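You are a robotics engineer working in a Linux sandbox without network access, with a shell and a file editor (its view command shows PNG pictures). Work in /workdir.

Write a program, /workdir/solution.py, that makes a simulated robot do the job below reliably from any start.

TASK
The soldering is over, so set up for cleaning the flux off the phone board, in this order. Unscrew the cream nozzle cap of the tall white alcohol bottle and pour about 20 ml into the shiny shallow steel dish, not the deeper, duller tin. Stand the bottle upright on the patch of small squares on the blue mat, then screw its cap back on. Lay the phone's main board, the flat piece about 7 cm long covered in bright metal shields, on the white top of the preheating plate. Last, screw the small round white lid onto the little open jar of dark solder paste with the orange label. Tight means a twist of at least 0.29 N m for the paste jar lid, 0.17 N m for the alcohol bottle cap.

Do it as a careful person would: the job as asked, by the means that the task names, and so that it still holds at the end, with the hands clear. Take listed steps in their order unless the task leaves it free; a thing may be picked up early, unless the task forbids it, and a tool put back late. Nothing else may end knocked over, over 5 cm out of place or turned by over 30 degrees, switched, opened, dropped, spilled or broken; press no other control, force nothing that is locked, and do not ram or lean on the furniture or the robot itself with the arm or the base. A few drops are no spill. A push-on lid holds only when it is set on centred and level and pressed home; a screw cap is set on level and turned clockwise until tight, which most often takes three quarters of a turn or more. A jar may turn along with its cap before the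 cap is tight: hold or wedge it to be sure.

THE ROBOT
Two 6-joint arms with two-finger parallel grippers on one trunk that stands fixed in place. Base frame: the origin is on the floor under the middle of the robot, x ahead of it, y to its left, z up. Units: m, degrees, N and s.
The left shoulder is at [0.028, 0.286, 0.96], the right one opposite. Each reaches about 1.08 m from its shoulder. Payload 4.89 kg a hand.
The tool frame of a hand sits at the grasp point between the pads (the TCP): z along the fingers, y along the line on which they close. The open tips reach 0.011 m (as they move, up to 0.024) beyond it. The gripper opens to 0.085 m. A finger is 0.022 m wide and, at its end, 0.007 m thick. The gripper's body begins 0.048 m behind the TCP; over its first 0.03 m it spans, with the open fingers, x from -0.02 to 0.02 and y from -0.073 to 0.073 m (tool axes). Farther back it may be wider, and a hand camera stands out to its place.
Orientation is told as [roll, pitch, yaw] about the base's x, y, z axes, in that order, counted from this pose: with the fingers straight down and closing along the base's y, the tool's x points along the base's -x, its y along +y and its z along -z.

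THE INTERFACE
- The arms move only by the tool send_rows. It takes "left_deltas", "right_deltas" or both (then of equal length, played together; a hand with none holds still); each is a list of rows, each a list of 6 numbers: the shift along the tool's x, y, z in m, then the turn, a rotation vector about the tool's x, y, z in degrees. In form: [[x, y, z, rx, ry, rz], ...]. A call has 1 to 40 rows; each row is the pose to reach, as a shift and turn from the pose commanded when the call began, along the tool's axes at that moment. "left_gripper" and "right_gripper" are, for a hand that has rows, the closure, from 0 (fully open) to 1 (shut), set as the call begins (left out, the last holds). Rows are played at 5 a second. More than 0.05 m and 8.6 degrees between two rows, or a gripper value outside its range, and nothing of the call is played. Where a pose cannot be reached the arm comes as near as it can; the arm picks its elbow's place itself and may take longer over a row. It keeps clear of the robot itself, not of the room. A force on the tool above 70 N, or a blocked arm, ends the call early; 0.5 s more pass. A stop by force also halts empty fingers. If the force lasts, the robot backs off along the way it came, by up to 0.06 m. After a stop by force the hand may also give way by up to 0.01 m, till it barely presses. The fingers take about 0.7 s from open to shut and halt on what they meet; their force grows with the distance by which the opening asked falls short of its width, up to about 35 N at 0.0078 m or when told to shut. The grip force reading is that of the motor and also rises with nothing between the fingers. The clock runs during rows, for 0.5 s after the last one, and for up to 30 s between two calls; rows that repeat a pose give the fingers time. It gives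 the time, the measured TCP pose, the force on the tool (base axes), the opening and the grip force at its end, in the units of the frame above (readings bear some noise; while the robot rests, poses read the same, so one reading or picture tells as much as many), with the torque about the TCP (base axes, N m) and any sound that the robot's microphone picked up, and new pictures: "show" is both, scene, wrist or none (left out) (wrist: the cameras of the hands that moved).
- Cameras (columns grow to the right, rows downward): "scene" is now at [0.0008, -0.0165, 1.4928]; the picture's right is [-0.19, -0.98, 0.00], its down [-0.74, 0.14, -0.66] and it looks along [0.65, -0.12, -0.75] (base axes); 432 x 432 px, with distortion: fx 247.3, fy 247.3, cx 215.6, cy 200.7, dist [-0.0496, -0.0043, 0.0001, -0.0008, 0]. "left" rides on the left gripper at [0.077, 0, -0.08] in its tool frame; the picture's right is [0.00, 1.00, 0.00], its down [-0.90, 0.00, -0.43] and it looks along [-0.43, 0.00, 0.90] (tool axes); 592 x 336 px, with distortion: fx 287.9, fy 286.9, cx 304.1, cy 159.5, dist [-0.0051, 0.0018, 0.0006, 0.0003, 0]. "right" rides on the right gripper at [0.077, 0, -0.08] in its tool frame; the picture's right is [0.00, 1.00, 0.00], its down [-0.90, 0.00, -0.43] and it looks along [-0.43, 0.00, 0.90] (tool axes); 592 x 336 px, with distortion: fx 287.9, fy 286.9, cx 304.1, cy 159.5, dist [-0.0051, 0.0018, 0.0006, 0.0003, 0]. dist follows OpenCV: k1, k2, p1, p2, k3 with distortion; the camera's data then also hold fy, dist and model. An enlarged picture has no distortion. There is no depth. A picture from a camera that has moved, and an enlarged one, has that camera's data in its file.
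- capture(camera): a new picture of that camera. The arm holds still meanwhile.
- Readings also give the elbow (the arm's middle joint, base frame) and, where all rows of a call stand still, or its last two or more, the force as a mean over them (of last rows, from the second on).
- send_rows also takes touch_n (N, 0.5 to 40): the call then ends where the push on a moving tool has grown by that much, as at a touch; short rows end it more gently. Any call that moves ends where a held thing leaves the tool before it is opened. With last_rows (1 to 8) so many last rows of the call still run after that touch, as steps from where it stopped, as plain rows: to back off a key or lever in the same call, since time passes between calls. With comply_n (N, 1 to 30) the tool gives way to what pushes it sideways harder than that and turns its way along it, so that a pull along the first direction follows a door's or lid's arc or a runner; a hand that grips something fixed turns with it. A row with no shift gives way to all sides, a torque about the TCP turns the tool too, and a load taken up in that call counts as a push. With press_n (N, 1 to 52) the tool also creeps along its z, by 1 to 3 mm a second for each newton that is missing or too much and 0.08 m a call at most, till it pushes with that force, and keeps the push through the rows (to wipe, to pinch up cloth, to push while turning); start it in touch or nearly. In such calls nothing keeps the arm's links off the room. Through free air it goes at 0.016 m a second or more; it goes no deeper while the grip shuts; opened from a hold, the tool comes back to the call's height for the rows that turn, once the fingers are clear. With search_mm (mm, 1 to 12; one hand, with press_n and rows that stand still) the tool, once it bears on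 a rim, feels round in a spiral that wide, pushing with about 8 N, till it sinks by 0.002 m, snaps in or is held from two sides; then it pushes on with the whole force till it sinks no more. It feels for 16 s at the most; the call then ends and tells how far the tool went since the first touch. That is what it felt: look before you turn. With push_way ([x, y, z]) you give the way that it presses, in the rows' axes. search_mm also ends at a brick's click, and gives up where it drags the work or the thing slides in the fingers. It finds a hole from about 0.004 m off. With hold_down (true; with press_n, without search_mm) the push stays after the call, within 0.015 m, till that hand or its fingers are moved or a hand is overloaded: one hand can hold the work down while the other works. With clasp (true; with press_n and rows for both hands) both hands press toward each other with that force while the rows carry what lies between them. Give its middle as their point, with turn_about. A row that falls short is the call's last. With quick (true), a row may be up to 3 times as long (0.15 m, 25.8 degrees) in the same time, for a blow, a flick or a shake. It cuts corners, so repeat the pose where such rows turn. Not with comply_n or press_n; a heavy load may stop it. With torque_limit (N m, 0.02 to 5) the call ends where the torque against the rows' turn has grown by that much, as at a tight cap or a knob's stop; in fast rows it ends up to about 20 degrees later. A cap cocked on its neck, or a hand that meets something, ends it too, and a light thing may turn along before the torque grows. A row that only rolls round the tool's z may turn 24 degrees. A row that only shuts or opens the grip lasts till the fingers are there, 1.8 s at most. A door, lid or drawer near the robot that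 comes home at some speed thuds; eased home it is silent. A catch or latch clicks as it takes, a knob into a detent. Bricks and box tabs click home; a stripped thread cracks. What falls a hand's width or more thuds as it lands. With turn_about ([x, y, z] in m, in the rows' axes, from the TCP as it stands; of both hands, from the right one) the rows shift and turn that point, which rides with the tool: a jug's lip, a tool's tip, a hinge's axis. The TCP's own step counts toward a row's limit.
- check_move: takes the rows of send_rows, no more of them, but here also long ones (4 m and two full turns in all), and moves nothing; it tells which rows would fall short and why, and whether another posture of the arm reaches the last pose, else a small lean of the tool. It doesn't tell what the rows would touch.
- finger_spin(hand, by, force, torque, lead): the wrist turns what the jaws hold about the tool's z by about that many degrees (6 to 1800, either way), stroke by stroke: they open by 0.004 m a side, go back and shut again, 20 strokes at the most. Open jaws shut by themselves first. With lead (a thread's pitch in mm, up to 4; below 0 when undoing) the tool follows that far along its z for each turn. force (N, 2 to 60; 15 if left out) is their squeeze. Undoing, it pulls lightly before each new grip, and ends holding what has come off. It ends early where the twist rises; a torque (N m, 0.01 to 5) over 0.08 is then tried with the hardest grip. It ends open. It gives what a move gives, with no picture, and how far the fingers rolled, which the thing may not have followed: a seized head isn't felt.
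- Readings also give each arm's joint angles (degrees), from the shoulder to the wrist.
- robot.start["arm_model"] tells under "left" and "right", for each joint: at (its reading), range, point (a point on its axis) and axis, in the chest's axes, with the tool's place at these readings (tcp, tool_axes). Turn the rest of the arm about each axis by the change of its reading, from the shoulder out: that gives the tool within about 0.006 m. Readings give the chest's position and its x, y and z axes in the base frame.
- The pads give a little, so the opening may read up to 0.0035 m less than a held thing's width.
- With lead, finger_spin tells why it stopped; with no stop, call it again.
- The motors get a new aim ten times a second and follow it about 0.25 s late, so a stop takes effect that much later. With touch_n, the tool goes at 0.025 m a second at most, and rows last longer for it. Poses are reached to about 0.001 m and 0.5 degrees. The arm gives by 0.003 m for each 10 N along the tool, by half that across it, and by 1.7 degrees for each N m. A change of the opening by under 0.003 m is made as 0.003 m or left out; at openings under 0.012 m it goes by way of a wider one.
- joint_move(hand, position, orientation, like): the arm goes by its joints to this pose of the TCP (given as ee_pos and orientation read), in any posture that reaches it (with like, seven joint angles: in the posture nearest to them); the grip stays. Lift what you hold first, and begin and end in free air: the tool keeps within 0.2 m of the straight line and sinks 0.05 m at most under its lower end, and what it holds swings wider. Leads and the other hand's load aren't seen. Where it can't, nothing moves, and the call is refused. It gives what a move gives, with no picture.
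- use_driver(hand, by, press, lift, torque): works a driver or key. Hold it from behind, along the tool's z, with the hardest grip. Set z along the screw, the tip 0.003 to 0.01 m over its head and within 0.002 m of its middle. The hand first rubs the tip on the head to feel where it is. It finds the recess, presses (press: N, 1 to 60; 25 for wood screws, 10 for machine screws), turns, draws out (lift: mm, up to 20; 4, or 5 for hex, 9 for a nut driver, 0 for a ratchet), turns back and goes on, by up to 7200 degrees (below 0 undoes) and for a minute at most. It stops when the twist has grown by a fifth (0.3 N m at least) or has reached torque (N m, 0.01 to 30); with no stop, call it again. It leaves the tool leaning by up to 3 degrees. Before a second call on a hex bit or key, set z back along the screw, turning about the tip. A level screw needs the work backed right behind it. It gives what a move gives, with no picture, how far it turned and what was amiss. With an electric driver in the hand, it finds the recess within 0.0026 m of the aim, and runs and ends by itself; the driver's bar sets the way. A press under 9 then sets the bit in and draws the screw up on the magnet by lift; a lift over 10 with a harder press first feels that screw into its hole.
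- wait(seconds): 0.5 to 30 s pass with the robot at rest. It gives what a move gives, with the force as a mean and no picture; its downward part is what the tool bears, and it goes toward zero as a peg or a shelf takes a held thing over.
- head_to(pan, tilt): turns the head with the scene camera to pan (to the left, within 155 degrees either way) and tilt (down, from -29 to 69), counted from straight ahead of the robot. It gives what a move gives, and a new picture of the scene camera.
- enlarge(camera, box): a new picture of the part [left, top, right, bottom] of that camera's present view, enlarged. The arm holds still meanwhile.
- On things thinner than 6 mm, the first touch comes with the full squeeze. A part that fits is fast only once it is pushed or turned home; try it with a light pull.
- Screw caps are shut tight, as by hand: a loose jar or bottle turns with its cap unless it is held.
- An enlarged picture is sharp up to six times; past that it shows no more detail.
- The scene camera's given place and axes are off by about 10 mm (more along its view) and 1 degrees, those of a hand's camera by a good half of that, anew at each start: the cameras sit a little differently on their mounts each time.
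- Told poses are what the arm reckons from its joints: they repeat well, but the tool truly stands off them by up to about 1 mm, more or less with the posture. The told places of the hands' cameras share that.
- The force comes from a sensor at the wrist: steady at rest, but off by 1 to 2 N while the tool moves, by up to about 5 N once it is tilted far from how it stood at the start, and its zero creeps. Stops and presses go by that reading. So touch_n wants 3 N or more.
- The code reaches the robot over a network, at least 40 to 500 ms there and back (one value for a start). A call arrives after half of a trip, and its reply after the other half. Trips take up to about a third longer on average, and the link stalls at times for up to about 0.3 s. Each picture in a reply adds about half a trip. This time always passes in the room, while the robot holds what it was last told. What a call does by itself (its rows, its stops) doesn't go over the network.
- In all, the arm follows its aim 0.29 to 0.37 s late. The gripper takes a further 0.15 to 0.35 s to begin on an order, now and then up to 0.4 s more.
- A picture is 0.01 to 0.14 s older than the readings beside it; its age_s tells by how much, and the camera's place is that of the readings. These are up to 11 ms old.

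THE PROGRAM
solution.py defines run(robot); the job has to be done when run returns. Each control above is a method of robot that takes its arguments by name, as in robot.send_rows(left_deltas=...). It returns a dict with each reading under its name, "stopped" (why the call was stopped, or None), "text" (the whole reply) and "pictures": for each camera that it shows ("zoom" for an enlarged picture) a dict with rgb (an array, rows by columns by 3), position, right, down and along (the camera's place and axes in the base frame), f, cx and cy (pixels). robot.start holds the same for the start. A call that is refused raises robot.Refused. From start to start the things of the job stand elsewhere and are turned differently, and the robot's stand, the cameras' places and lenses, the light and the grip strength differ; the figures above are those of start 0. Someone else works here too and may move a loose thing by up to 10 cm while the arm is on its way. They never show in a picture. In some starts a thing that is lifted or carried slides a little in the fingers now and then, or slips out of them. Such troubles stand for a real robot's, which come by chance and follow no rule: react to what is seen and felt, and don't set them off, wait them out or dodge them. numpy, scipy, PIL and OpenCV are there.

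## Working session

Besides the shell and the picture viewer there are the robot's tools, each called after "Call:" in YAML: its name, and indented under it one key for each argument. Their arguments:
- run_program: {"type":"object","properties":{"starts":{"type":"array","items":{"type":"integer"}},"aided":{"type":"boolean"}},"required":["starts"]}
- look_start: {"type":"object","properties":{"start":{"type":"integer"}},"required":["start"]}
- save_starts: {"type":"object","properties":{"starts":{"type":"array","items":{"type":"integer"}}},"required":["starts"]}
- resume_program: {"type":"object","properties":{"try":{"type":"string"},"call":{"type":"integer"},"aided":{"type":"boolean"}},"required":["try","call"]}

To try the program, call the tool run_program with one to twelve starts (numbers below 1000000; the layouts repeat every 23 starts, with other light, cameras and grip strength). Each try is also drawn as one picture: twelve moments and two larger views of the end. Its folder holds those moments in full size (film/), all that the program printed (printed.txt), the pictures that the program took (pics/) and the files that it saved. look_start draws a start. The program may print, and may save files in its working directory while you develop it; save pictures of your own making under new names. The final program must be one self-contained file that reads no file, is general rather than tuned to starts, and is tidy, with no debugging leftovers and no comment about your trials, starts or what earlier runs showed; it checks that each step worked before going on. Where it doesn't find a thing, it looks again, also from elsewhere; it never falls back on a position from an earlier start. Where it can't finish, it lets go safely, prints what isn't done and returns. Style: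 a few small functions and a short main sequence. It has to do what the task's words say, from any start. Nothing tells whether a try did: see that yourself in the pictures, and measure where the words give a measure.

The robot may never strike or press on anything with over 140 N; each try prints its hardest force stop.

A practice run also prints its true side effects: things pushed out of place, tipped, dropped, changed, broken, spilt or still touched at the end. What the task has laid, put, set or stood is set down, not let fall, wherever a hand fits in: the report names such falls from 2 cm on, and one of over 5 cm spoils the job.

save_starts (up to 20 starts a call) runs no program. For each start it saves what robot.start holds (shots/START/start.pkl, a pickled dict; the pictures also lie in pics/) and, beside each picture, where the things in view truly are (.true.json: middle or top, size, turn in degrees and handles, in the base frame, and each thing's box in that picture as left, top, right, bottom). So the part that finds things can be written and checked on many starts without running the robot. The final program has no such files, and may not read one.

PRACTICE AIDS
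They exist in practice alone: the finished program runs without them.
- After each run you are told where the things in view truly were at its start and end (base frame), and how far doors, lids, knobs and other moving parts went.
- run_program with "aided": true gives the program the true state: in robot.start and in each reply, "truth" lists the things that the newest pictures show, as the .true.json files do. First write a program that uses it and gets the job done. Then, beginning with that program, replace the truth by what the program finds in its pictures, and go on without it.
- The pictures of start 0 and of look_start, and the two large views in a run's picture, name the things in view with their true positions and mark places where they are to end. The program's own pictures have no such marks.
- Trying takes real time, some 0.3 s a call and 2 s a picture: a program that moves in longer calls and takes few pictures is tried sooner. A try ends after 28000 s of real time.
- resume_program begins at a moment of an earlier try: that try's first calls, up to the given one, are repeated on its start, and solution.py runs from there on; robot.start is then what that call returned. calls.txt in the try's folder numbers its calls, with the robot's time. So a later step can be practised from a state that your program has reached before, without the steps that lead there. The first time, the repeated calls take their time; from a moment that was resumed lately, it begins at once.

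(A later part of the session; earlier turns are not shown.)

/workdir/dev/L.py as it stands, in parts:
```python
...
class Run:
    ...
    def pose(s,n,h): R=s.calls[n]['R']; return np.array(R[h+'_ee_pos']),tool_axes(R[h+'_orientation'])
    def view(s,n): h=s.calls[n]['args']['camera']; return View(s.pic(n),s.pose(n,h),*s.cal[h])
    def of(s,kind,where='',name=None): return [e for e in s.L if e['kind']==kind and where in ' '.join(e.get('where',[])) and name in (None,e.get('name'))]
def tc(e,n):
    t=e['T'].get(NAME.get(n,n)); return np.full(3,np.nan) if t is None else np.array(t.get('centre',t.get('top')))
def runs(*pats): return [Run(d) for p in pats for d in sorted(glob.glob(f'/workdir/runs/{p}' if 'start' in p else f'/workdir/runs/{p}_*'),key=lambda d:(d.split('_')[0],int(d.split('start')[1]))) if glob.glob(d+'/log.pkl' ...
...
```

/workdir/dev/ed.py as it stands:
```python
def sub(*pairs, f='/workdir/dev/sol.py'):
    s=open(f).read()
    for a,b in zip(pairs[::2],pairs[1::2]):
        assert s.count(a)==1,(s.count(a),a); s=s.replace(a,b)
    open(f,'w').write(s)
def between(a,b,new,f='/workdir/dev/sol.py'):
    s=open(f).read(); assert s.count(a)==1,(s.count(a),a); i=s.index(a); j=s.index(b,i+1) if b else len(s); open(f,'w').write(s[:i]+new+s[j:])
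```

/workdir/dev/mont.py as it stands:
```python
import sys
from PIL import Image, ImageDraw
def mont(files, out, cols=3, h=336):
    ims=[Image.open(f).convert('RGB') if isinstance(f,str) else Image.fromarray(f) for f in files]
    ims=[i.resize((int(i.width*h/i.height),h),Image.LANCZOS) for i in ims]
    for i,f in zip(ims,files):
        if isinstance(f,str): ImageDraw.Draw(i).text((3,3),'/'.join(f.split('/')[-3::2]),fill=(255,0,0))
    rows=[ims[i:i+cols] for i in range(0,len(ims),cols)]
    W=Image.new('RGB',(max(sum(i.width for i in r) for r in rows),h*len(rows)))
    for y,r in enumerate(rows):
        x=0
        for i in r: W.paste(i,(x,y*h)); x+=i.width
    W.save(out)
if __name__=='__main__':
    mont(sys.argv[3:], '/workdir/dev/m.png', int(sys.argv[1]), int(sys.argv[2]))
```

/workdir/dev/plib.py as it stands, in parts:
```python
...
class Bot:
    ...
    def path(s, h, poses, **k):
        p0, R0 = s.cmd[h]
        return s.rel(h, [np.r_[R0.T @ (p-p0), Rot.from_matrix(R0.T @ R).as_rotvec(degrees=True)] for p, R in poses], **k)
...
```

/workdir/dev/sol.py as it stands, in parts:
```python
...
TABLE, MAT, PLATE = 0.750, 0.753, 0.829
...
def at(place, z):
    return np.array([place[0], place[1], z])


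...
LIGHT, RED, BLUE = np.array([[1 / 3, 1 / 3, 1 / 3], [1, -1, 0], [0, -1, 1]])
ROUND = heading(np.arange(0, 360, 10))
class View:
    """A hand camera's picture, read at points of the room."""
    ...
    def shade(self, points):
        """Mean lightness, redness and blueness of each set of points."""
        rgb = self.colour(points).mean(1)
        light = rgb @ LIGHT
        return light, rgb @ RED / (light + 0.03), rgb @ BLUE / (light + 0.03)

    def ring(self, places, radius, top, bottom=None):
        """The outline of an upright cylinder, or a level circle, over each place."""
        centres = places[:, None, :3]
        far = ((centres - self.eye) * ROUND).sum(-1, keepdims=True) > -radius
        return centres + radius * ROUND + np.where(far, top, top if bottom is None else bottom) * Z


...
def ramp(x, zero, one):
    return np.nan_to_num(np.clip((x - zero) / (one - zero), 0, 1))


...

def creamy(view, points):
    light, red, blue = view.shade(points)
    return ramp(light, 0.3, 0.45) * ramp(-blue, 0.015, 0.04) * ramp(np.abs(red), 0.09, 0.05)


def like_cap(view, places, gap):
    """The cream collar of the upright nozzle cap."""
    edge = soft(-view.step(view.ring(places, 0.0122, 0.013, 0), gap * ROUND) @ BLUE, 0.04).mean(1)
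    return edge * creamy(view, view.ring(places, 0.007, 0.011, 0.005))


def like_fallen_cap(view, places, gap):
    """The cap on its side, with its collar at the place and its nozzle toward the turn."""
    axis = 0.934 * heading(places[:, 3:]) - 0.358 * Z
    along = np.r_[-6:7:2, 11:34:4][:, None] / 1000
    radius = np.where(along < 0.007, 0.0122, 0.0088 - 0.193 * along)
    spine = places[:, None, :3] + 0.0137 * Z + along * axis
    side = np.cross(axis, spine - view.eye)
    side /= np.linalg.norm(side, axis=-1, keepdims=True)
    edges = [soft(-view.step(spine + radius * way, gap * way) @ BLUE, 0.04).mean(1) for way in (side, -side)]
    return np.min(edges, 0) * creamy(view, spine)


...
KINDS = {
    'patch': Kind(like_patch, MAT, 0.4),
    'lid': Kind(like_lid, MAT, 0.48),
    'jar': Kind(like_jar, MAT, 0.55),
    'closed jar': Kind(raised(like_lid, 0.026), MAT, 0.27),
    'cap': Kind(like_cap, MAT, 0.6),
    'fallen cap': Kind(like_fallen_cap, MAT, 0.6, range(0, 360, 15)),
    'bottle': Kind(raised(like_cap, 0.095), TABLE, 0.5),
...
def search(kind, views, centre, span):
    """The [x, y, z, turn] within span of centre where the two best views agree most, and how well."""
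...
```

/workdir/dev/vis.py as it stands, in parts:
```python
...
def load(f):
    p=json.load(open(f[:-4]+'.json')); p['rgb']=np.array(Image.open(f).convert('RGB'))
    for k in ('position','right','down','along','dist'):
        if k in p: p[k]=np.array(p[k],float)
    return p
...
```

```bash
cd /workdir/dev; cat > fc.py <<'E'
from L import *
import os
def data():
    if os.path.exists('fc.pkl'): return pickle.load(open('fc.pkl','rb'))
    r=runs('031_start110')[0]; r.cal=runs('030_start110')[0].cal; V=[]
    for n,f in zip([k for k,e in r.calls.items() if e['name']=='capture'],sorted(glob.glob(r.d+'/pics/*.png'))[-5:-1]):
        p=json.load(open(f[:-4]+'.json')); p['rgb']=np.array(Image.open(f).convert('RGB')); V.append(View(p,r.pose(n,'left'),*r.cal['left']))
    N=[(r.id,tc(r.L[-1],'patch'),[r.view(e['n']) for e in r.of('call','survey') if e['name']=='capture'],tc(r.of('call','survey')[-1],'bottle')) for r in runs('030')]
    pickle.dump((V,N),open('fc.pkl','wb')); return V,N
E
python - <<'E'
from fc import *
V,N=data()
def m(v):
    rgb=v.rgb; l=rgb@LIGHT; red=rgb@RED/(l+.03); blue=rgb@BLUE/(l+.03)
    return np.uint8(255*np.stack([ramp(l,.3,.45)*ramp(-blue,a,b)*ramp(np.abs(red),.09,.05) for a,b in((.015,.04),(.04,.07),(.07,.1))],-1))
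ims=[V[0],N[0][2][0],N[6][2][0],N[11][2][0]]
mont([x for v in ims for x in (v.picture['rgb'][:260,150:],m(v)[:260,150:])],'m.png',4,190)
np.set_printoptions(precision=2)
print([np.array(v.shade(np.array([[[.578,.157,.768]]])+.004*ROUND)).ravel() for v in V])
for i,p,W,b in N: print(i,[np.array(v.shade(v.ring(at(b,.75)[None],.007,.106,.1))).ravel() for v in W[8:10]])
E
```

```text
[array([ 0.89,  0.01, -0.06]), array([ 0.99,  0.01, -0.07]), array([ 0.85,  0.01, -0.07]), array([ 0.93,  0.01, -0.07])]
030_start81 [array([ 0.76,  0.01, -0.08]), array([ 0.74,  0.01, -0.09])]
030_start85 [array([ 0.72,  0.02, -0.08]), array([ 0.58,  0.02, -0.09])]
030_start89 [array([ 0.8 ,  0.02, -0.09]), array([ 0.72,  0.01, -0.08])]
030_start94 [array([ 0.76,  0.02, -0.08]), array([ 0.83,  0.01, -0.08])]
030_start97 [array([ 0.77,  0.02, -0.08]), array([nan, nan, nan])]
030_start99 [array([ 0.84,  0.01, -0.08]), array([nan, nan, nan])]
030_start100 [array([ 0.86,  0.01, -0.08]), array([ 0.8 ,  0.01, -0.08])]
030_start101 [array([ 0.79,  0.01, -0.08]), array([ 0.75,  0.01, -0.08])]
030_start102 [array([ 0.86,  0.01, -0.07]), array([nan, nan, nan])]
030_start110 [array([ 0.74,  0.02, -0.09]), array([nan, nan, nan])]
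030_start113 [array([ 0.78,  0.02, -0.08]), array([ 0.75,  0.02, -0.08])]
030_start114 [array([ 0.79,  0.02, -0.08]), array([ 0.84,  0.02, -0.08])]
```

View /workdir/dev/m.png

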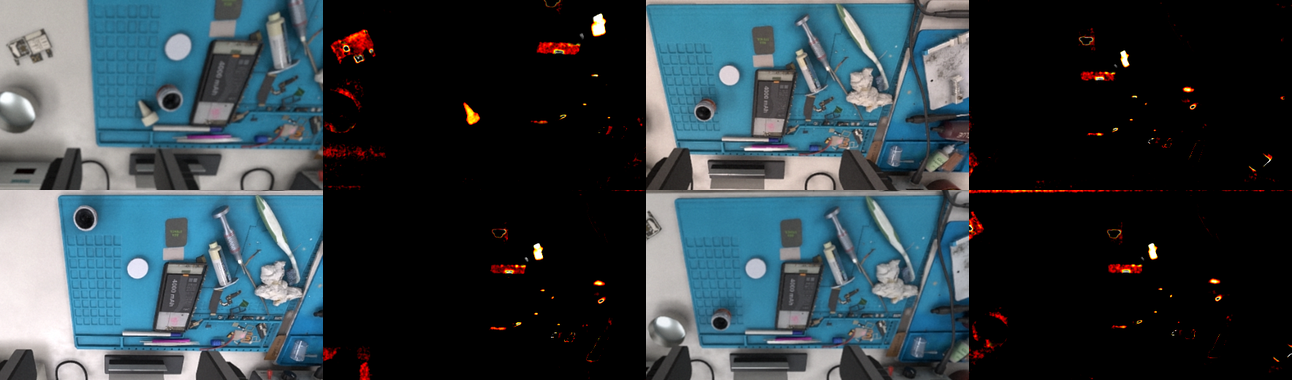

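```bash
cd /workdir/dev; grep -c "def fetch_cap" sol.py; python - <<'E'
from ed import *
between("def creamy(","def like_cap",'''def creamy(view, points):
    """The share of each set of points that has the colour of the nozzle cap."""
    light, red, blue = view.shade(points[:, None])
    return (ramp(light, 0.3, 0.45) * ramp(np.abs(blue + 0.085), 0.06, 0.035) * ramp(np.abs(red), 0.09, 0.05)).mean(1)


''')
sub("return np.min(edges, 0) * creamy(view, spine)","return np.min(edges, 0) * creamy(view, spine + 0.4 * radius * side) * creamy(view, spine - 0.4 * radius * side)")
E
python - <<'E'
from fc import *
V,N=data()
for v in V:
    for k in ('fallen cap','cap'):
        f,s=search(KINDS[k],[v],np.array([.52,.2,MAT]),.2); print(k,f[:2]*1000,f[3].round(),round(s,2),end=' | ')
    print()
for i,p,W,b in N:
    o=[]
    for w,y in ((W[:4],.22),(W[6:10],-.1)):
        for k in ('fallen cap','cap'):
            f,s=search(KINDS[k],w,np.array([.52,y,MAT]),.2); o.append(f'{s:.2f}')
    print(i,*o,end=' ; ')
print()
for r in runs('030','028'):
    o=[]
    for e in r.of('search','','bottle'):
        f,s=search(KINDS['bottle'],[r.view(n) for n,_ in e['views']],e['centre'],e['span']); o.append(f"{e['score']:.2f}>{s:.2f}/{np.linalg.norm(f-e['found'])*1000:.1f}")
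    print(r.id[9:],*[x.replace('0.','.') for x in o])
E
```

```text
1
fallen cap [576.7 156.8] 212.0 0.66 | cap [577.6 156. ] 0.0 0.72 | 
fallen cap [580.4 157.9] 213.0 0.75 | cap [580.6 156.1] 0.0 0.59 | 
fallen cap [583.2 160.2] 214.0 0.51 | cap [582.4 156.1] 0.0 0.64 | 
fallen cap [580.9 156.2] 213.0 0.86 | cap [578.1 157.1] 0.0 0.6 | 
030_start81 0.40 0.42 0.25 0.42 ; 030_start85 0.34 0.41 0.36 0.39 ; 030_start89 0.27 0.45 0.22 0.50 ; 030_start94 0.38 0.37 0.22 0.40 ; 030_start97 0.44 0.40 0.22 0.28 ; 030_start99 0.35 0.39 0.46 0.26 ; 030_start100 0.30 0.40 0.23 0.43 ; 030_start101 0.31 0.45 0.25 0.46 ; 030_start102 0.32 0.40 0.22 0.23 ; 030_start110 0.25 0.40 0.21 0.25 ; 030_start113 0.31 0.41 0.36 0.37 ; 030_start114 0.47 0.44 0.24 0.36 ; 
81 .82>.82/.0 .86>.86/.0 .80>.80/.0 .78>.78/.0 .77>.77/.0 .73>.73/.0 .59>.56/.1 .71>.71/.0
85 .80>.80/.0 .82>.82/.0 .79>.79/.0 .78>.78/.2 .78>.78/.0 .73>.73/.0 .63>.60/.1 .78>.78/.0
89 .88>.88/.0 .83>.83/.1 .76>.75/.4 .80>.79/.0 .75>.75/.0 .70>.70/.0 .55>.48/.1 .70>.70/.0
94 .87>.87/.0 .83>.83/.0 .78>.77/.0 .77>.77/.1 .80>.80/.0 .72>.72/.0 .63>.60/.1 .65>.65/.0
97 .82>.82/.0 .68>.67/.1 .67>.66/.0 .67>.66/.1 .73>.73/.0 .65>.65/.0 .56>.52/.1 .78>.78/.0
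99 .83>.83/.0 .72>.72/.0 .76>.76/.1 .75>.75/.2 .76>.76/.1 .69>.69/.0 .53>.46/.1 .72>.72/.0
100 .83>.83/.0 .72>.72/.0 .67>.67/.0 .69>.69/.0 .82>.82/.0 .72>.72/.0 .62>.59/.0 .73>.73/.0
101 .86>.86/.0 .83>.83/.0 .78>.78/.0 .76>.76/.0 .78>.78/.0 .71>.71/.0 .58>.52/.1 .72>.72/.0
102 .76>.76/.0 .67>.67/.0 .63>.63/.1 .63>.61/.1 .74>.74/.0 .67>.67/.0 .56>.52/.1 .65>.65/.0
110 .80>.80/.0 .73>.73/.0 .65>.65/.0 .68>.67/.1 .71>.71/.0 .60>.60/.0 .50>.45/.0
113 .79>.79/.0 .69>.69/.1 .64>.63/.1 .68>.68/.0 .81>.81/.0 .73>.73/.0 .65>.62/.0 .72>.72/.0
114 .84>.84/.0 .67>.67/.1 .61>.61/.0 .67>.67/.0 .78>.78/.0 .69>.69/.0 .57>.51/.1 .76>.76/.0
69 .79>.79/.0 .69>.69/.0 .78>.78/.0 .76>.76/.0 .79>.79/.0 .72>.72/.0 .60>.52/.0 .69>.69/.0
70 .82>.82/.0 .71>.71/.0 .71>.71/.0 .70>.70/.0 .76>.76/.0 .69>.69/.0 .60>.56/.1 .73>.73/.0
72 .71>.71/.0 .71>.71/.0 .75>.75/.0 .73>.72/.1 .79>.79/.1 .71>.71/.0 .59>.57/.2 .71>.71/.0
73 .73>.73/.0 .78>.78/.0 .74>.74/.0 .78>.78/.0 .76>.76/.0 .71>.71/.0 .57>.49/.0 .77>.77/.0
75 .90>.90/.1 .76>.76/.0 .77>.77/.0 .79>.79/.0 .75>.75/.0 .66>.66/.0 .51>.44/.0 .74>.74/.0
81 .82>.82/.0 .86>.86/.0 .79>.79/.0 .77>.77/.0 .77>.77/.0 .73>.73/.0 .59>.54/.1
83 .78>.78/.0 .68>.67/.1 .67>.67/.1 .66>.62/.2 .77>.77/.0 .73>.73/.0 .55>.51/.3 .63>.63/.0
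85 .80>.80/.0 .82>.82/.1 .79>.79/.0 .77>.77/.0 .78>.78/.0 .74>.74/.0 .63>.61/.0
86 .82>.82/.1 .72>.72/.0 .77>.77/.0 .76>.75/.1 .75>.75/.0 .70>.70/.0 .58>.55/.2 .74>.74/.0
88 .87>.87/.2 .85>.85/.5 .81>.81/.0 .79>.79/.2 .73>.73/.0 .66>.66/.0 .58>.54/.1 .71>.71/.0
89 .88>.88/.0 .83>.83/.3 .77>.76/.5 .80>.78/.1 .75>.75/.0 .70>.70/.1 .56>.48/.0
91 .82>.82/.0 .68>.68/.0 .59>.57/.4 .68>.67/.1 .76>.76/.0 .70>.70/.0 .61>.58/.0 .73>.73/.1
```

```bash
cd /workdir/dev; ls; wc -l sol.py; sed -n 1,330p sol.py
```

```text
L.py
bd.pkl
bd.py
clr.py
d1.py
d2.py
d3.py
data.py
det.py
ed.py
fc.pkl
fc.py
ft.pkl
ft.py
harness.py
kin.py
lg.py
m.png
m2.png
mk.sh
mont.py
p1.py
p10.py
p2.py
p3.py
p4.py
p5.py
p6.py
p7.py
p8.py
p9.py
pb.py
plib.py
see.py
sl.py
sol.py
sol_027.py
sol_030.py
t1.py
t2.py
t3.py
t4.py
t5.py
t6.py
truth.py
tw.py
vis.py
x1.py
x2.py
x3.py
x4.py
x5.py
x6.py
x7.py
x8.py
937 sol.py
"""Sets a repair bench up for cleaning the flux off a phone board.

Units are metres and degrees, in the base frame. A hand's attitude is its bearing (the way its
camera side faces, and its fingers when they are not upright) and its dip (of the fingers below
level). Things are found by fitting their outlines to the pictures of the hand cameras.
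"""
import itertools
from collections import namedtuple
from contextlib import suppress

import cv2
import numpy as np
from scipy.spatial.transform import Rotation

X, Y, Z = np.eye(3)
TABLE, MAT, PLATE = 0.750, 0.753, 0.829
CRUISE = 0.95
DOWN, SIDEWAYS = 90, 24
BOTTLE_WIDTH, CAP_WIDTH, BOARD_WIDTH, LID_WIDTH, JAR_WIDTH = 0.038, 0.0245, 0.0385, 0.0355, 0.033
MOUTH_HEIGHT = 0.106
CAP_TWIST, LID_TWIST = 0.17, 0.29
DOSE, ML_PER_METRE, ML_PER_DEGREE = 20, 3420, 3.5


class Trouble(Exception):
    """A step did not work."""


class Slipped(Trouble):
    """The fingers do not hold what they should."""


def check(condition, complaint):
    if not condition:
        raise Trouble(complaint)


def persist(step, *arguments):
    """Begins a step anew, a few times, where a thing gets away from the fingers."""
    for _ in range(3):
        with suppress(Slipped):
            return step(*arguments)
    return step(*arguments)


# ---------------------------------------------------------------- geometry

def at(place, z):
    return np.array([place[0], place[1], z])


def apart(a, b):
    """The level distance between two places, or from the nearest of several places to one."""
    return np.linalg.norm((a - b)[..., :2], axis=-1).min()


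def heading(bearing):
    angle = np.radians(bearing)
    return np.stack([np.cos(angle), np.sin(angle), 0 * angle], -1)


def bearing_of(way):
    return np.degrees(np.arctan2(way[1], way[0]))


def tool_axes(orientation):
    return Rotation.from_euler('xyz', orientation, degrees=True).as_matrix() * [-1, 1, -1]


def hand_axes(bearing, dip):
    return tool_axes([0, 90 - dip, bearing - 180])


# ---------------------------------------------------------------- seeing

CAMERA_PLACE = np.array([0.077, 0, -0.08])
CAMERA_AXES = np.array([[0, 1, 0], [-0.9026, 0, -0.4305], [-0.4305, 0, 0.9026]])
LIGHT, RED, BLUE = np.array([[1 / 3, 1 / 3, 1 / 3], [1, -1, 0], [0, -1, 1]])
ROUND = heading(np.arange(0, 360, 10))


class View:
    """A hand camera's picture, read at points of the room."""

    def __init__(self, picture, tool, mount=np.zeros(6), white=200):
        self.picture, self.tool = picture, tool
        axes = tool[1] @ Rotation.from_rotvec(-mount[3:]).as_matrix()
        self.eye = tool[0] + axes @ (CAMERA_PLACE - mount[:3])
        self.axes = CAMERA_AXES @ axes.T
        self.rgb = cv2.GaussianBlur(np.float32(picture['rgb'] / white), (0, 0), 0.8)

    def pixel_size(self, point):
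        return np.linalg.norm(point - self.eye) / self.picture['f']

    def pixels(self, points):
        lens = self.picture
        seen = (points - self.eye) @ self.axes.T
        x, y = (np.clip(seen[..., i] / np.maximum(seen[..., 2], 1e-3), -2, 2) for i in (0, 1))
        k1, k2, p1, p2, _ = lens.get('dist', np.zeros(5))
        r2 = x * x + y * y
        scale = 1 + r2 * (k1 + r2 * k2) + 2 * (p1 * y + p2 * x)
        return (lens['f'] * (x * scale + p2 * r2) + lens['cx'],
                lens.get('fy', lens['f']) * (y * scale + p1 * r2) + lens['cy'])

    def colour(self, points):
        u, v = (np.float32(a).reshape(-1, points.shape[-2]) for a in self.pixels(points))
        return cv2.remap(self.rgb, u, v, cv2.INTER_LINEAR, borderValue=[np.nan] * 3).reshape(points.shape)

    def step(self, points, outward):
        """The colour inside an outline less the colour outside it."""
        return np.nan_to_num(self.colour(points - outward) - self.colour(points + outward))

    def shade(self, points):
        """Mean lightness, redness and blueness of each set of points."""
        rgb = self.colour(points).mean(1)
        light = rgb @ LIGHT
        return light, rgb @ RED / (light + 0.03), rgb @ BLUE / (light + 0.03)

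    def ring(self, places, radius, top, bottom=None):
        """The outline of an upright cylinder, or a level circle, over each place."""
        centres = places[:, None, :3]
        far = ((centres - self.eye) * ROUND).sum(-1, keepdims=True) > -radius
        return centres + radius * ROUND + np.where(far, top, top if bottom is None else bottom) * Z


def soft(x, scale):
    return x / np.hypot(x, scale)


def ramp(x, zero, one):
    return np.nan_to_num(np.clip((x - zero) / (one - zero), 0, 1))


def polygon(lines, places, spacing):
    """Points and outward normals along lines of clockwise corners (mm), laid at each [x, y, z, turn]."""
    sides = [(np.array(a), np.subtract(b, a)) for corners in lines for a, b in zip(corners, corners[1:])]
    marks = np.array([(a + t * d, [-d[1], d[0]] / np.hypot(*d)) for a, d in sides
                      for t in np.linspace(0, 1, int(np.hypot(*d) / spacing) + 2)[1:-1]])
    turned = marks @ np.stack([heading(places[:, 3]), heading(places[:, 3] + 90)], 1)[:, None]
    return places[:, None, :3] + turned[:, :, 0] / 1000, turned[:, :, 1]


def creamy(view, points):
    """The share of each set of points that has the colour of the nozzle cap."""
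    light, red, blue = view.shade(points[:, None])
    return (ramp(light, 0.3, 0.45) * ramp(np.abs(blue + 0.085), 0.06, 0.035) * ramp(np.abs(red), 0.09, 0.05)).mean(1)


def like_cap(view, places, gap):
    """The cream collar of the upright nozzle cap."""
    edge = soft(-view.step(view.ring(places, 0.0122, 0.013, 0), gap * ROUND) @ BLUE, 0.04).mean(1)
    return edge * creamy(view, view.ring(places, 0.007, 0.011, 0.005))


def like_fallen_cap(view, places, gap):
    """The cap on its side, with its collar at the place and its nozzle toward the turn."""
    axis = 0.934 * heading(places[:, 3:]) - 0.358 * Z
    along = np.r_[-6:7:2, 11:34:4][:, None] / 1000
    radius = np.where(along < 0.007, 0.0122, 0.0088 - 0.193 * along)
    spine = places[:, None, :3] + 0.0137 * Z + along * axis
    side = np.cross(axis, spine - view.eye)
    side /= np.linalg.norm(side, axis=-1, keepdims=True)
    edges = [soft(-view.step(spine + radius * way, gap * way) @ BLUE, 0.04).mean(1) for way in (side, -side)]
    return np.min(edges, 0) * creamy(view, spine + 0.4 * radius * side) * creamy(view, spine - 0.4 * radius * side)


def like_mouth(view, places, gap):
    """The thin bright rim of the open bottle."""
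    inner, rim, outer = (view.colour(view.ring(places, 0.009 + side * max(gap, 0.001), MOUTH_HEIGHT)) @ LIGHT
                         for side in (-1, 0, 1))
    return np.nan_to_num(soft(rim - inner, 0.05) + soft(rim - outer, 0.05)).mean(1) / 2


def like_dish(view, places, gap):
    """A wide, low rim round a steel-blue floor."""
    rim = view.ring(places, 0.0352, 0.028)
    across, along = (np.abs(view.step(rim, gap * way) @ LIGHT) for way in (ROUND, np.cross(Z, ROUND)))
    _, red, blue = view.shade(view.ring(places, 0.014, 0.017))
    return soft(across - along, 0.08).mean(1) * ramp(-red, 0.005, 0.025) * ramp(blue - red, 0.3, 0.2)


def like_jar(view, places, gap):
    """Dark paste inside a white rim."""
    paste, rim = (view.colour(view.ring(places, r, 0.031)) for r in (0.0137 - gap, 0.0137 + min(gap, 0.001)))
    light, _, _ = view.shade(view.ring(places, 0.008, 0.031))
    return soft(np.nan_to_num(rim - paste) @ X, 0.25).mean(1) * ramp(light, 0.5, 0.3)


def like_lid(view, places, gap):
    """A white disc on the blue mat."""
    edge = soft(view.step(view.ring(places, 0.0177, 0.007, 0), gap * ROUND) @ RED, 0.15).mean(1)
    light, red, _ = view.shade(view.ring(places, 0.009, 0.0075))
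    return edge * ramp(light, 0.5, 0.7) * ramp(np.abs(red), 0.15, 0.08)


def like_board(view, places, gap):
    """The dark parts of the board: its tabs and what lies between the shields."""
    points, outward = polygon([
        [(-17.8, -26), (-17.8, 0.8), (7, 0.8), (7, 11), (19.3, 10.8), (18.8, -6.3), (5, -6.3), (5, -24.5),
         (13.8, -26), (13.8, -31), (-14, -29.5)],
        [(7.3, 19.3), (7.3, 28.3), (19.3, 26.7), (18.8, 19.3), (7.3, 19.3)],
        [(-19.5, 25.3), (-19.5, 31), (-12.5, 31), (-12.5, 25)]], places, 4)
    return soft(-view.step(points + 0.0015 * Z, gap * outward) @ Z, 0.2).mean(1)


def like_patch(view, places, gap):
    """The end of the blue mat that bears the patch of small squares."""
    points, outward = polygon([[(147, 60), (147, -60), (-143, -60), (-143, 60)]], places, 15)
    return soft(-view.step(points, gap * outward) @ RED, 0.1).mean(1)


def like_plate(view, places, gap):
    """The white top of the preheating plate."""
    points, outward = polygon([[(-58, -98), (-58, 98), (58, 98), (58, -98), (-58, -98)]], places, 15)
    light, _, _ = view.shade(view.ring(places, 0.045, 0))
    return soft(view.step(points, gap * outward) @ LIGHT, 0.05).mean(1) * ramp(light, 0.6, 0.8)


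def raised(like, height):
    return lambda view, places, gap: like(view, places + [0, 0, height, 0], gap)


Kind = namedtuple('Kind', 'like level enough turns', defaults=[(0,)])
KINDS = {
    'patch': Kind(like_patch, MAT, 0.4),
    'lid': Kind(like_lid, MAT, 0.48),
    'jar': Kind(like_jar, MAT, 0.55),
    'closed jar': Kind(raised(like_lid, 0.026), MAT, 0.27),
    'cap': Kind(like_cap, MAT, 0.6),
    'fallen cap': Kind(like_fallen_cap, MAT, 0.6, range(0, 360, 15)),
    'bottle': Kind(raised(like_cap, 0.095), TABLE, 0.5),
    'mouth': Kind(like_mouth, TABLE, 0.45),
    'dish': Kind(like_dish, TABLE, 0.5),
    'board': Kind(like_board, TABLE, 0.5, range(0, 360, 15)),
    'plate': Kind(like_plate, PLATE, 0.55),
}


def climb(score, guess, basis, steps):
    """Improves a guess on ever finer grids along the rows of basis."""
    grid = np.array(list(itertools.product(range(-3, 4), repeat=len(basis)))) @ basis
    for step in steps:
        tries = guess + grid * step
        scores = score(tries, step)
        guess = tries[np.argmax(scores)]
    return guess, scores.max()


def search(kind, views, centre, span):
    """The [x, y, z, turn] within span of centre where the two best views agree most, and how well."""
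    def score(places, step):
        parts = np.array_split(places, len(places) // 4000 + 1)
        each = [np.concatenate([kind.like(view, part, max(step, 0.0005, 1.2 * view.pixel_size(centre)))
                                for part in parts]) for view in views]
        return np.sort(each, 0)[-2:].mean(0)

    turning = len(kind.turns) > 1
    spacing = 0.004 if turning else min(0.004, span / 5)
    shifts = np.arange(-span, span, spacing)
    places = np.array(list(itertools.product(shifts, shifts, [0], kind.turns))) + np.r_[centre, 0]
    scores = score(places, 0.75 * spacing)
    basis = np.diag([1, 1, 0, 2000])[[0, 1, 3] if turning else [0, 1]]
    found = []
    for _ in range(4):
        guess = places[np.argmax(scores)]
        scores[np.linalg.norm((places - guess) * [1, 1, 0, 0.0003], axis=1) < 2.5 * spacing] = -1
        found.append(climb(score, guess, basis, spacing * np.array([0.38, 0.18, 0.08, 0.03])))
    return max(found, key=lambda result: result[1])


def fit_mount(views):
    """How the camera sits on its mount (shift and turn), from the outline of the open fingers."""
    edges = [([10, 43.5, 9.3], [10, 48.5, 9.3], [0.8, 0, 0.6]), ([11, 49.3, 3], [11, 49.3, 7], Y),
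             ([-4, 42.5, 11], [5, 42.5, 11], -Y), ([-10.5, 42.5, -12], [-10.5, 42.5, 3], -Y)]
    points = np.concatenate([np.linspace(a, b, 6) / 1000 for a, b, _ in edges])
    normals = np.repeat([normal for _, _, normal in edges], 6, axis=0)
    points, normals = (np.concatenate([a, a * [1, -1, 1]]) for a in (points, normals))
    tcp, axes = views[0].tool
    brightest = View(dict(views[0].picture, rgb=np.max([view.picture['rgb'] for view in views], 0)), (tcp, axes))

    def score(mounts, step):
        moved = points + mounts[:, None, :3] + np.cross(mounts[:, None, 3:], points)
        return soft(-brightest.step(tcp + moved @ axes.T, max(step, 0.0005) * normals @ axes.T) @ LIGHT, 0.2).mean(1)

    basis = np.array([[0.8, 0, 0.6, 0, 0, 0], [0, 1, 0, 0, 0, 0], [-1.2, 0, 1.6, 0, 0, 0], [0, 0, 0, -3, 0, 4]])
    return climb(score, np.zeros(6), basis, 0.004 * 0.7 ** np.arange(12))[0]


def fit_white(views):
    """The colour in which a camera shows the white bench."""
    rgb = np.concatenate([view.picture['rgb'][::4, ::4].reshape(-1, 3) for view in views]) + 1.0
    grey = rgb[(rgb.max(1) < 245) & (rgb.max(1) < 1.25 * rgb.min(1))]
    white = grey[grey[:, 1] > np.percentile(grey[:, 1], 70)]
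    return np.median(white[:, 1]) * np.median(white / white[:, 1:2], 0)


def liquid_level(view, dish):
    """The height up to which the alcohol tints the far wall of the dish."""
    heights = np.arange(0.005, 0.024, 0.0001)[:, None, None]
    wall = heading(bearing_of(dish - view.eye) + np.r_[-45:-10, 10:45])
    _, red, blue = view.shade(dish + wall * (0.0318 + 0.085 * heights) + heights * Z)
    fall = np.convolve(blue - red, np.repeat([-1, 0, 1], [12, 1, 12]), 'valid')
    return heights.ravel()[12 + np.argmax(fall)]


# ---------------------------------------------------------------- moving

class Link:
    """The robot, with its latest readings and the pose that each hand was last told."""

    def __init__(self, robot):
        self.robot, self.readings = robot, dict(robot.start)
        self.told = {hand: self.pose(hand) for hand in ('left', 'right')}

    def pose(self, hand):
        return np.array(self.readings[f'{hand}_ee_pos']), tool_axes(self.readings[f'{hand}_orientation'])

    def arrived(self, hand):
        shift, turn = (np.linalg.norm(told - read) for told, read in zip(self.told[hand], self.pose(hand)))
        return shift < 0.006 and turn < 0.08

    def call(self, control, **arguments):
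        reply = getattr(self.robot, control)(**arguments)
        self.readings.update(reply)
        return reply

    def resume(self, hand):
        """A stop leaves both hands wherever their loads have bent them to, so the idle one is sent back."""
        idle = 'left' if hand == 'right' else 'right'
        self.told[hand] = self.pose(hand)
```

```bash
cd /workdir/dev; sed -n 330,640p sol.py
```

```text
        self.told[hand] = self.pose(hand)
        if self.readings['stopped']:
            kept, self.told[idle] = self.told[idle], self.pose(idle)
            self.play(idle, [kept])

    def play(self, hand, poses, **options):
        """Plays poses as rows; true if a touch that was asked for ended them."""
        origin, axes = self.told[hand]
        rows = [np.r_[axes.T @ (place - origin), Rotation.from_matrix(axes.T @ turned).as_rotvec(degrees=True)].tolist()
                for place, turned in poses]
        stopped = self.call('send_rows', **{f'{hand}_deltas': rows}, **options)['stopped']
        if not stopped:
            self.told[hand] = poses[-1]
            if not self.arrived(hand):
                self.call('wait', seconds=1)
            check(self.arrived(hand), f'the {hand} arm fell short')
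            return False
        self.resume(hand)
        if 'left the tool' in stopped:
            raise Slipped(stopped)
        check('as much as was asked' in stopped, stopped)
        return True


class Arm:
    """One arm with its gripper and camera."""

    def __init__(self, link, hand):
        self.link, self.hand = link, hand
        self.side = 1 if hand == 'left' else -1
        self.mount, self.white = np.zeros(6), 200
        self.last_grasp = None

    def read(self, name):
        return np.array(self.link.readings[f'{self.hand}_{name}'])

    @property
    def place(self):
        return self.link.told[self.hand][0]

    @property
    def bearing(self):
        lowest = -25 if self.hand == 'left' else 5
        return (bearing_of(self.link.told[self.hand][1][:, 1]) + 90 - lowest) % 360 + lowest

    @property
    def dip(self):
        up, _, along = self.link.told[self.hand][1][2]
        return np.degrees(np.arctan2(-along, up))

    def side_bearing(self, place):
        """The bearing at which the arm reaches a place from the side with its wrist high and straight."""
        way = place[:2] - [0.06, 0.42 * self.side]
        swing = np.degrees(np.arccos(min(1, 0.355 / np.hypot(*way))))
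        if self.hand == 'left':
            return bearing_of(way) - swing + 360
        return max(bearing_of(way) + swing - 15, 180 - 200 * place[0])

    def follow(self, poses, **options):
        return self.link.play(self.hand, poses, **options)

    def move(self, place=None, bearing=None, dip=None, pace=0.04, swing=7, **options):
        """Goes straight, by at most pace and swing a row; what is left out stays as it is."""
        start = np.r_[self.place, self.bearing, self.dip]
        end = np.r_[self.place if place is None else place, self.bearing if bearing is None else bearing,
                    self.dip if dip is None else dip]
        rows = int(max(np.linalg.norm((end - start)[:3]) / pace, np.linalg.norm((end - start)[3:]) / swing)) + 1
        poses = [(pose[:3], hand_axes(*pose[3:])) for pose in np.linspace(start, end, rows + 1)[1:]]
        return any(self.follow(poses[first:first + 40], **options) for first in range(0, rows, 40))

    def lift_to(self, z, pace=0.02):
        if z > self.place[2] + 0.001:
            self.move(at(self.place, z), pace=pace)

    def travel(self, place, bearing=None, dip=None, pace=0.04):
        """Goes up, across and down."""
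        self.lift_to(place[2])
        self.move(at(place, self.place[2]), bearing, dip, pace)
        self.move(place, pace=0.025)

    def touch_down(self, expected):
        """Lowers the hand till it bears; gives how far above the expected height that is."""
        if not self.move(at(self.place, expected + 0.01), pace=0.005, touch_n=5):
            self.move(at(self.place, expected - 0.012), pace=0.001, touch_n=4)
        return self.place[2] - expected

    def feel_in(self):
        """Feels round with a held cap till it has sunk over the neck, and ends in a light touch."""
        start = self.place
        self.link.call('send_rows', **{f'{self.hand}_deltas': [[0] * 6] * 3}, press_n=6, search_mm=5)
        self.link.resume(self.hand)
        check(self.move(self.place - 0.006 * Z, pace=0.001, touch_n=3), 'the cap does not bear on the neck')
        self.move(at(start, self.place[2]))

    def park(self):
        self.lift_to(CRUISE)
        self.move([0.52, 0.38 * self.side, 1.04], 180, DOWN)

    def grip(self, width):
        self.follow([self.link.told[self.hand]], **{f'{self.hand}_gripper': 1 - width / 0.085})

    def holds(self):
        return self.read('grip_width') > 0.005 and self.read('finger_force') > 5

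    def check_hold(self, width):
        if not self.holds() or abs(self.read('grip_width') - width) > 0.003:
            raise Slipped(f'the {self.hand} hand has no proper hold')

    def grasp(self, width, squeeze=0.012):
        self.last_grasp = self.place, self.bearing, self.dip
        self.grip(width - squeeze)
        self.check_hold(width)

    def look(self, box=None):
        """A view from the hand's camera, of an enlarged part if a box is given."""
        if box is None:
            picture = self.link.call('capture', camera=self.hand)['pictures'][self.hand]
        else:
            picture = self.link.call('enlarge', camera=self.hand, box=box)['pictures']['zoom']
        return View(picture, self.link.pose(self.hand), self.mount, self.white)

    def look_from(self, place, bearing=None, dip=None):
        self.move(place, bearing, dip)
        self.move()
        return self.look()

    def look_about(self, place):
        self.lift_to(CRUISE)
        return [self.look_from(at(place, 1.02) + 0.06 * heading(way)) for way in range(0, 360, 90)]


# ---------------------------------------------------------------- finding things

class Bench:
    """The two arms, and where each thing was last seen."""

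    def __init__(self, robot):
        link = Link(robot)
        self.left, self.right = Arm(link, 'left'), Arm(link, 'right')
        self.places, self.turns = {}, {}
        self.arm_offset, self.first_level = np.zeros(3), None

    def ground(self, place):
        """The place set down on the mat or on the bare bench, whichever is under it."""
        x, y, _ = place - self.places['patch']
        return at(place, MAT if abs(x) < 0.145 and y > -0.06 else TABLE)

    def spot(self, name, views, centre, span, ease=1):
        """Notes the thing's place if the views show it near centre."""
        kind = KINDS[name]
        found, score = search(kind, views, centre, span)
        if score < ease * kind.enough:
            return False
        self.places[name], self.turns[name] = found[:3], found[3]
        return True

    def survey(self, arm, names):
        """Calibrates an arm's camera and finds the things on its half of the bench."""
        views = []
        stations = [(0.5, 0.2, 90), (0.52, 0.18, 70), (0.5, 0.02, 70), (0.52, 0, 90), (0.62, 0.04, 110), (0.64, 0.16, 110)]
        for bearing in (180, 140, 220):
            views += [arm.look_from([x, y * arm.side, 1.04], bearing, dip) for x, y, dip in stations]
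            arm.mount, arm.white = fit_mount(views), fit_white(views)
            views = [View(view.picture, view.tool, arm.mount, arm.white) for view in views]
            names = [name for name in names if not self.spot(
                name, views, np.array([0.8 if name == 'plate' else 0.55, 0.11 * arm.side, KINDS[name].level]), 0.2)]
            if not names:
                break
        arm.park()
        check(not names, f'not found: {", ".join(names)}')

    def find(self, arm, name):
        """Finds a thing again from where the hand is, else from several places higher up."""
        last, views = self.places[name], [arm.look()]
        if not (self.spot(name, views, last, 0.012) or self.spot(name, views, last, 0.13)):
            check(self.spot(name, arm.look_about(arm.place), last, 0.2), f'the {name} is not to be seen')
        self.places[name] = self.ground(self.places[name])
        return self.places[name]

    def approach(self, arm, name, bearing, dip, stations):
        """Brings the hand to a thing by stations (back, up), following it if it has been moved."""
        def station(back, up):
            return self.places[name] - back * heading(bearing()) + up * Z

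        def arrives(back, up):
            bumped = arm.move(station(back, up), bearing(), pace=0.01, touch_n=10)
            return not bumped and self.spot(name, [arm.look()], self.places[name], 0.008, ease=0.7)

        for _ in range(5):
            expected, first = self.places[name], station(*stations[0])
            if apart(np.linspace(arm.place, first), self.places['bottle']) < 0.085:
                arm.lift_to(0.92)
            arm.travel(first, bearing(), dip)
            if apart(self.find(arm, name), expected) > 0.015:
                continue
            if all(arrives(*stop) for stop in stations[1:]):
                arm.move(station(*stations[-1]), bearing())
                return self.places[name]
        raise Trouble(f'the hand could not get to the {name}')


# ---------------------------------------------------------------- threads

def unscrew(arm, width, middle):
    """Turns a cap off stroke by stroke, till a light pull lifts it."""
    for _ in range(10):
        arm.grasp(width)
        arm.move(arm.place + 0.0007 * Z, middle + 45, swing=6)
        seat = arm.place
        if not arm.move(seat + 0.008 * Z, pace=0.001, touch_n=4):
            return
        arm.move(seat)
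        arm.grip(width + 0.009)
        arm.move(bearing=middle - 45)
    raise Trouble('the cap does not come off')


def regrip(arm, width, bearing, place=None):
    arm.move(at(arm.place, arm.read('ee_pos')[2]))
    arm.grip(width + 0.009)
    arm.move(place, bearing)
    arm.grasp(width)


def screw(arm, width, first, last, twist, strokes):
    """Turns a cap down in strokes from one bearing to another, up to a twist; gives the twist and the turn made."""
    slack, felt, turned = arm.read('torque')[2], 0, 0
    for stroke in range(strokes):
        if stroke:
            regrip(arm, width, first)
        while arm.bearing > last + 1 and felt < twist:
            step = min(15 if felt < 0.08 else 5, arm.bearing - last)
            arm.move(at(arm.place, arm.read('ee_pos')[2] - 0.002), arm.bearing - step, swing=5)
            felt, turned = max(felt, arm.read('torque')[2] - slack), turned + step
        if felt >= twist:
            break
    return felt, turned


# ---------------------------------------------------------------- the job

def take_bottle(bench, name='bottle'):
    right = bench.right
    right.grip(0.065)
    bench.approach(right, name, lambda: right.side_bearing(bench.places[name]), SIDEWAYS,
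                   [(0.1, 0.17), (0.07, 0.09), (0.008, 0.056)])
    right.grasp(BOTTLE_WIDTH)


def unscrew_cap(bench):
    left, right = bench.left, bench.right
    left.grip(CAP_WIDTH + 0.012)
    bottle = bench.approach(left, 'bottle', lambda: right.bearing - 45, DOWN, [(0, 0.22), (0, 0.165), (0, 0.12)])
    with suppress(Slipped):
        unscrew(left, CAP_WIDTH, right.bearing)
    with suppress(Slipped):
        left.travel(at(bottle + 0.12 * heading(right.bearing), 0.97))
    if not bench.spot('mouth', [right.look()], bottle, 0.006):
        raise Slipped('the bottle does not look open')
    bench.arm_offset = bottle - bench.places['mouth']


def stand_cap_up(bench):
    """Lays the fallen cap where the bottle first stood, facing away from the arm, and then tips it upright."""
    left, spot = bench.left, bench.places['bottle']
    facing = left.side_bearing(spot)
    for back, first_dip, last_dip in [(0, DOWN, DOWN), (-0.006, 120, 35)]:
        left.grip(CAP_WIDTH + 0.008)
        bench.approach(left, 'fallen cap', lambda: (bench.turns['fallen cap'] - 120) % 180 + 120, first_dip,
                       [(back, 0.11), (back, 0.06), (back, 0.026)])
        left.grasp(CAP_WIDTH, squeeze=0.005)
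        left.travel(spot + 0.075 * Z, (facing + left.bearing - bench.turns['fallen cap']) % 360, last_dip)
        left.touch_down(spot[2] + 0.024)
        left.grip(CAP_WIDTH + 0.012)
        bench.places['fallen cap'] = bench.places['cap'] = spot
        bench.turns['fallen cap'] = facing


def fetch_cap(bench):
    """Takes the bottle out of the way, looks for the cap where it may have fallen, and picks it up."""
    left, right = bench.left, bench.right
    centres = [at(place, MAT) for place in (left.place, bench.places['patch'], bench.places['bottle'])]
    left.grip(0.085)
    left.park()
    aside = at(bench.places['bottle'] - 0.22 * Y, TABLE + 0.12)
    right.travel(aside, right.side_bearing(aside), SIDEWAYS, pace=0.025)
    for centre in centres:
        views = left.look_about(centre)
        if bench.spot('fallen cap', views, centre, 0.2):
            stand_cap_up(bench)
        elif not bench.spot('cap', views, centre, 0.2):
            continue
        left.grip(CAP_WIDTH + 0.012)
        bench.approach(left, 'cap', lambda: 180, DOWN, [(0, 0.125), (0, 0.07), (0, 0.0275)])
        return left.grasp(CAP_WIDTH)
    raise Trouble('the cap has fallen and is not to be seen')


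def regain(bench):
    """Takes up the open bottle or its cap again if it has slipped from the fingers."""
    left, right = bench.left, bench.right
    if not right.holds():
        bench.places['mouth'] = bench.ground(right.place)
        take_bottle(bench, 'mouth')
    if not left.holds():
        fetch_cap(bench)


def bottle_foot(arm):
    """Where the foot of the upright bottle is, in tool axes: it may have slid in the fingers."""
    arm.check_hold(BOTTLE_WIDTH)
```

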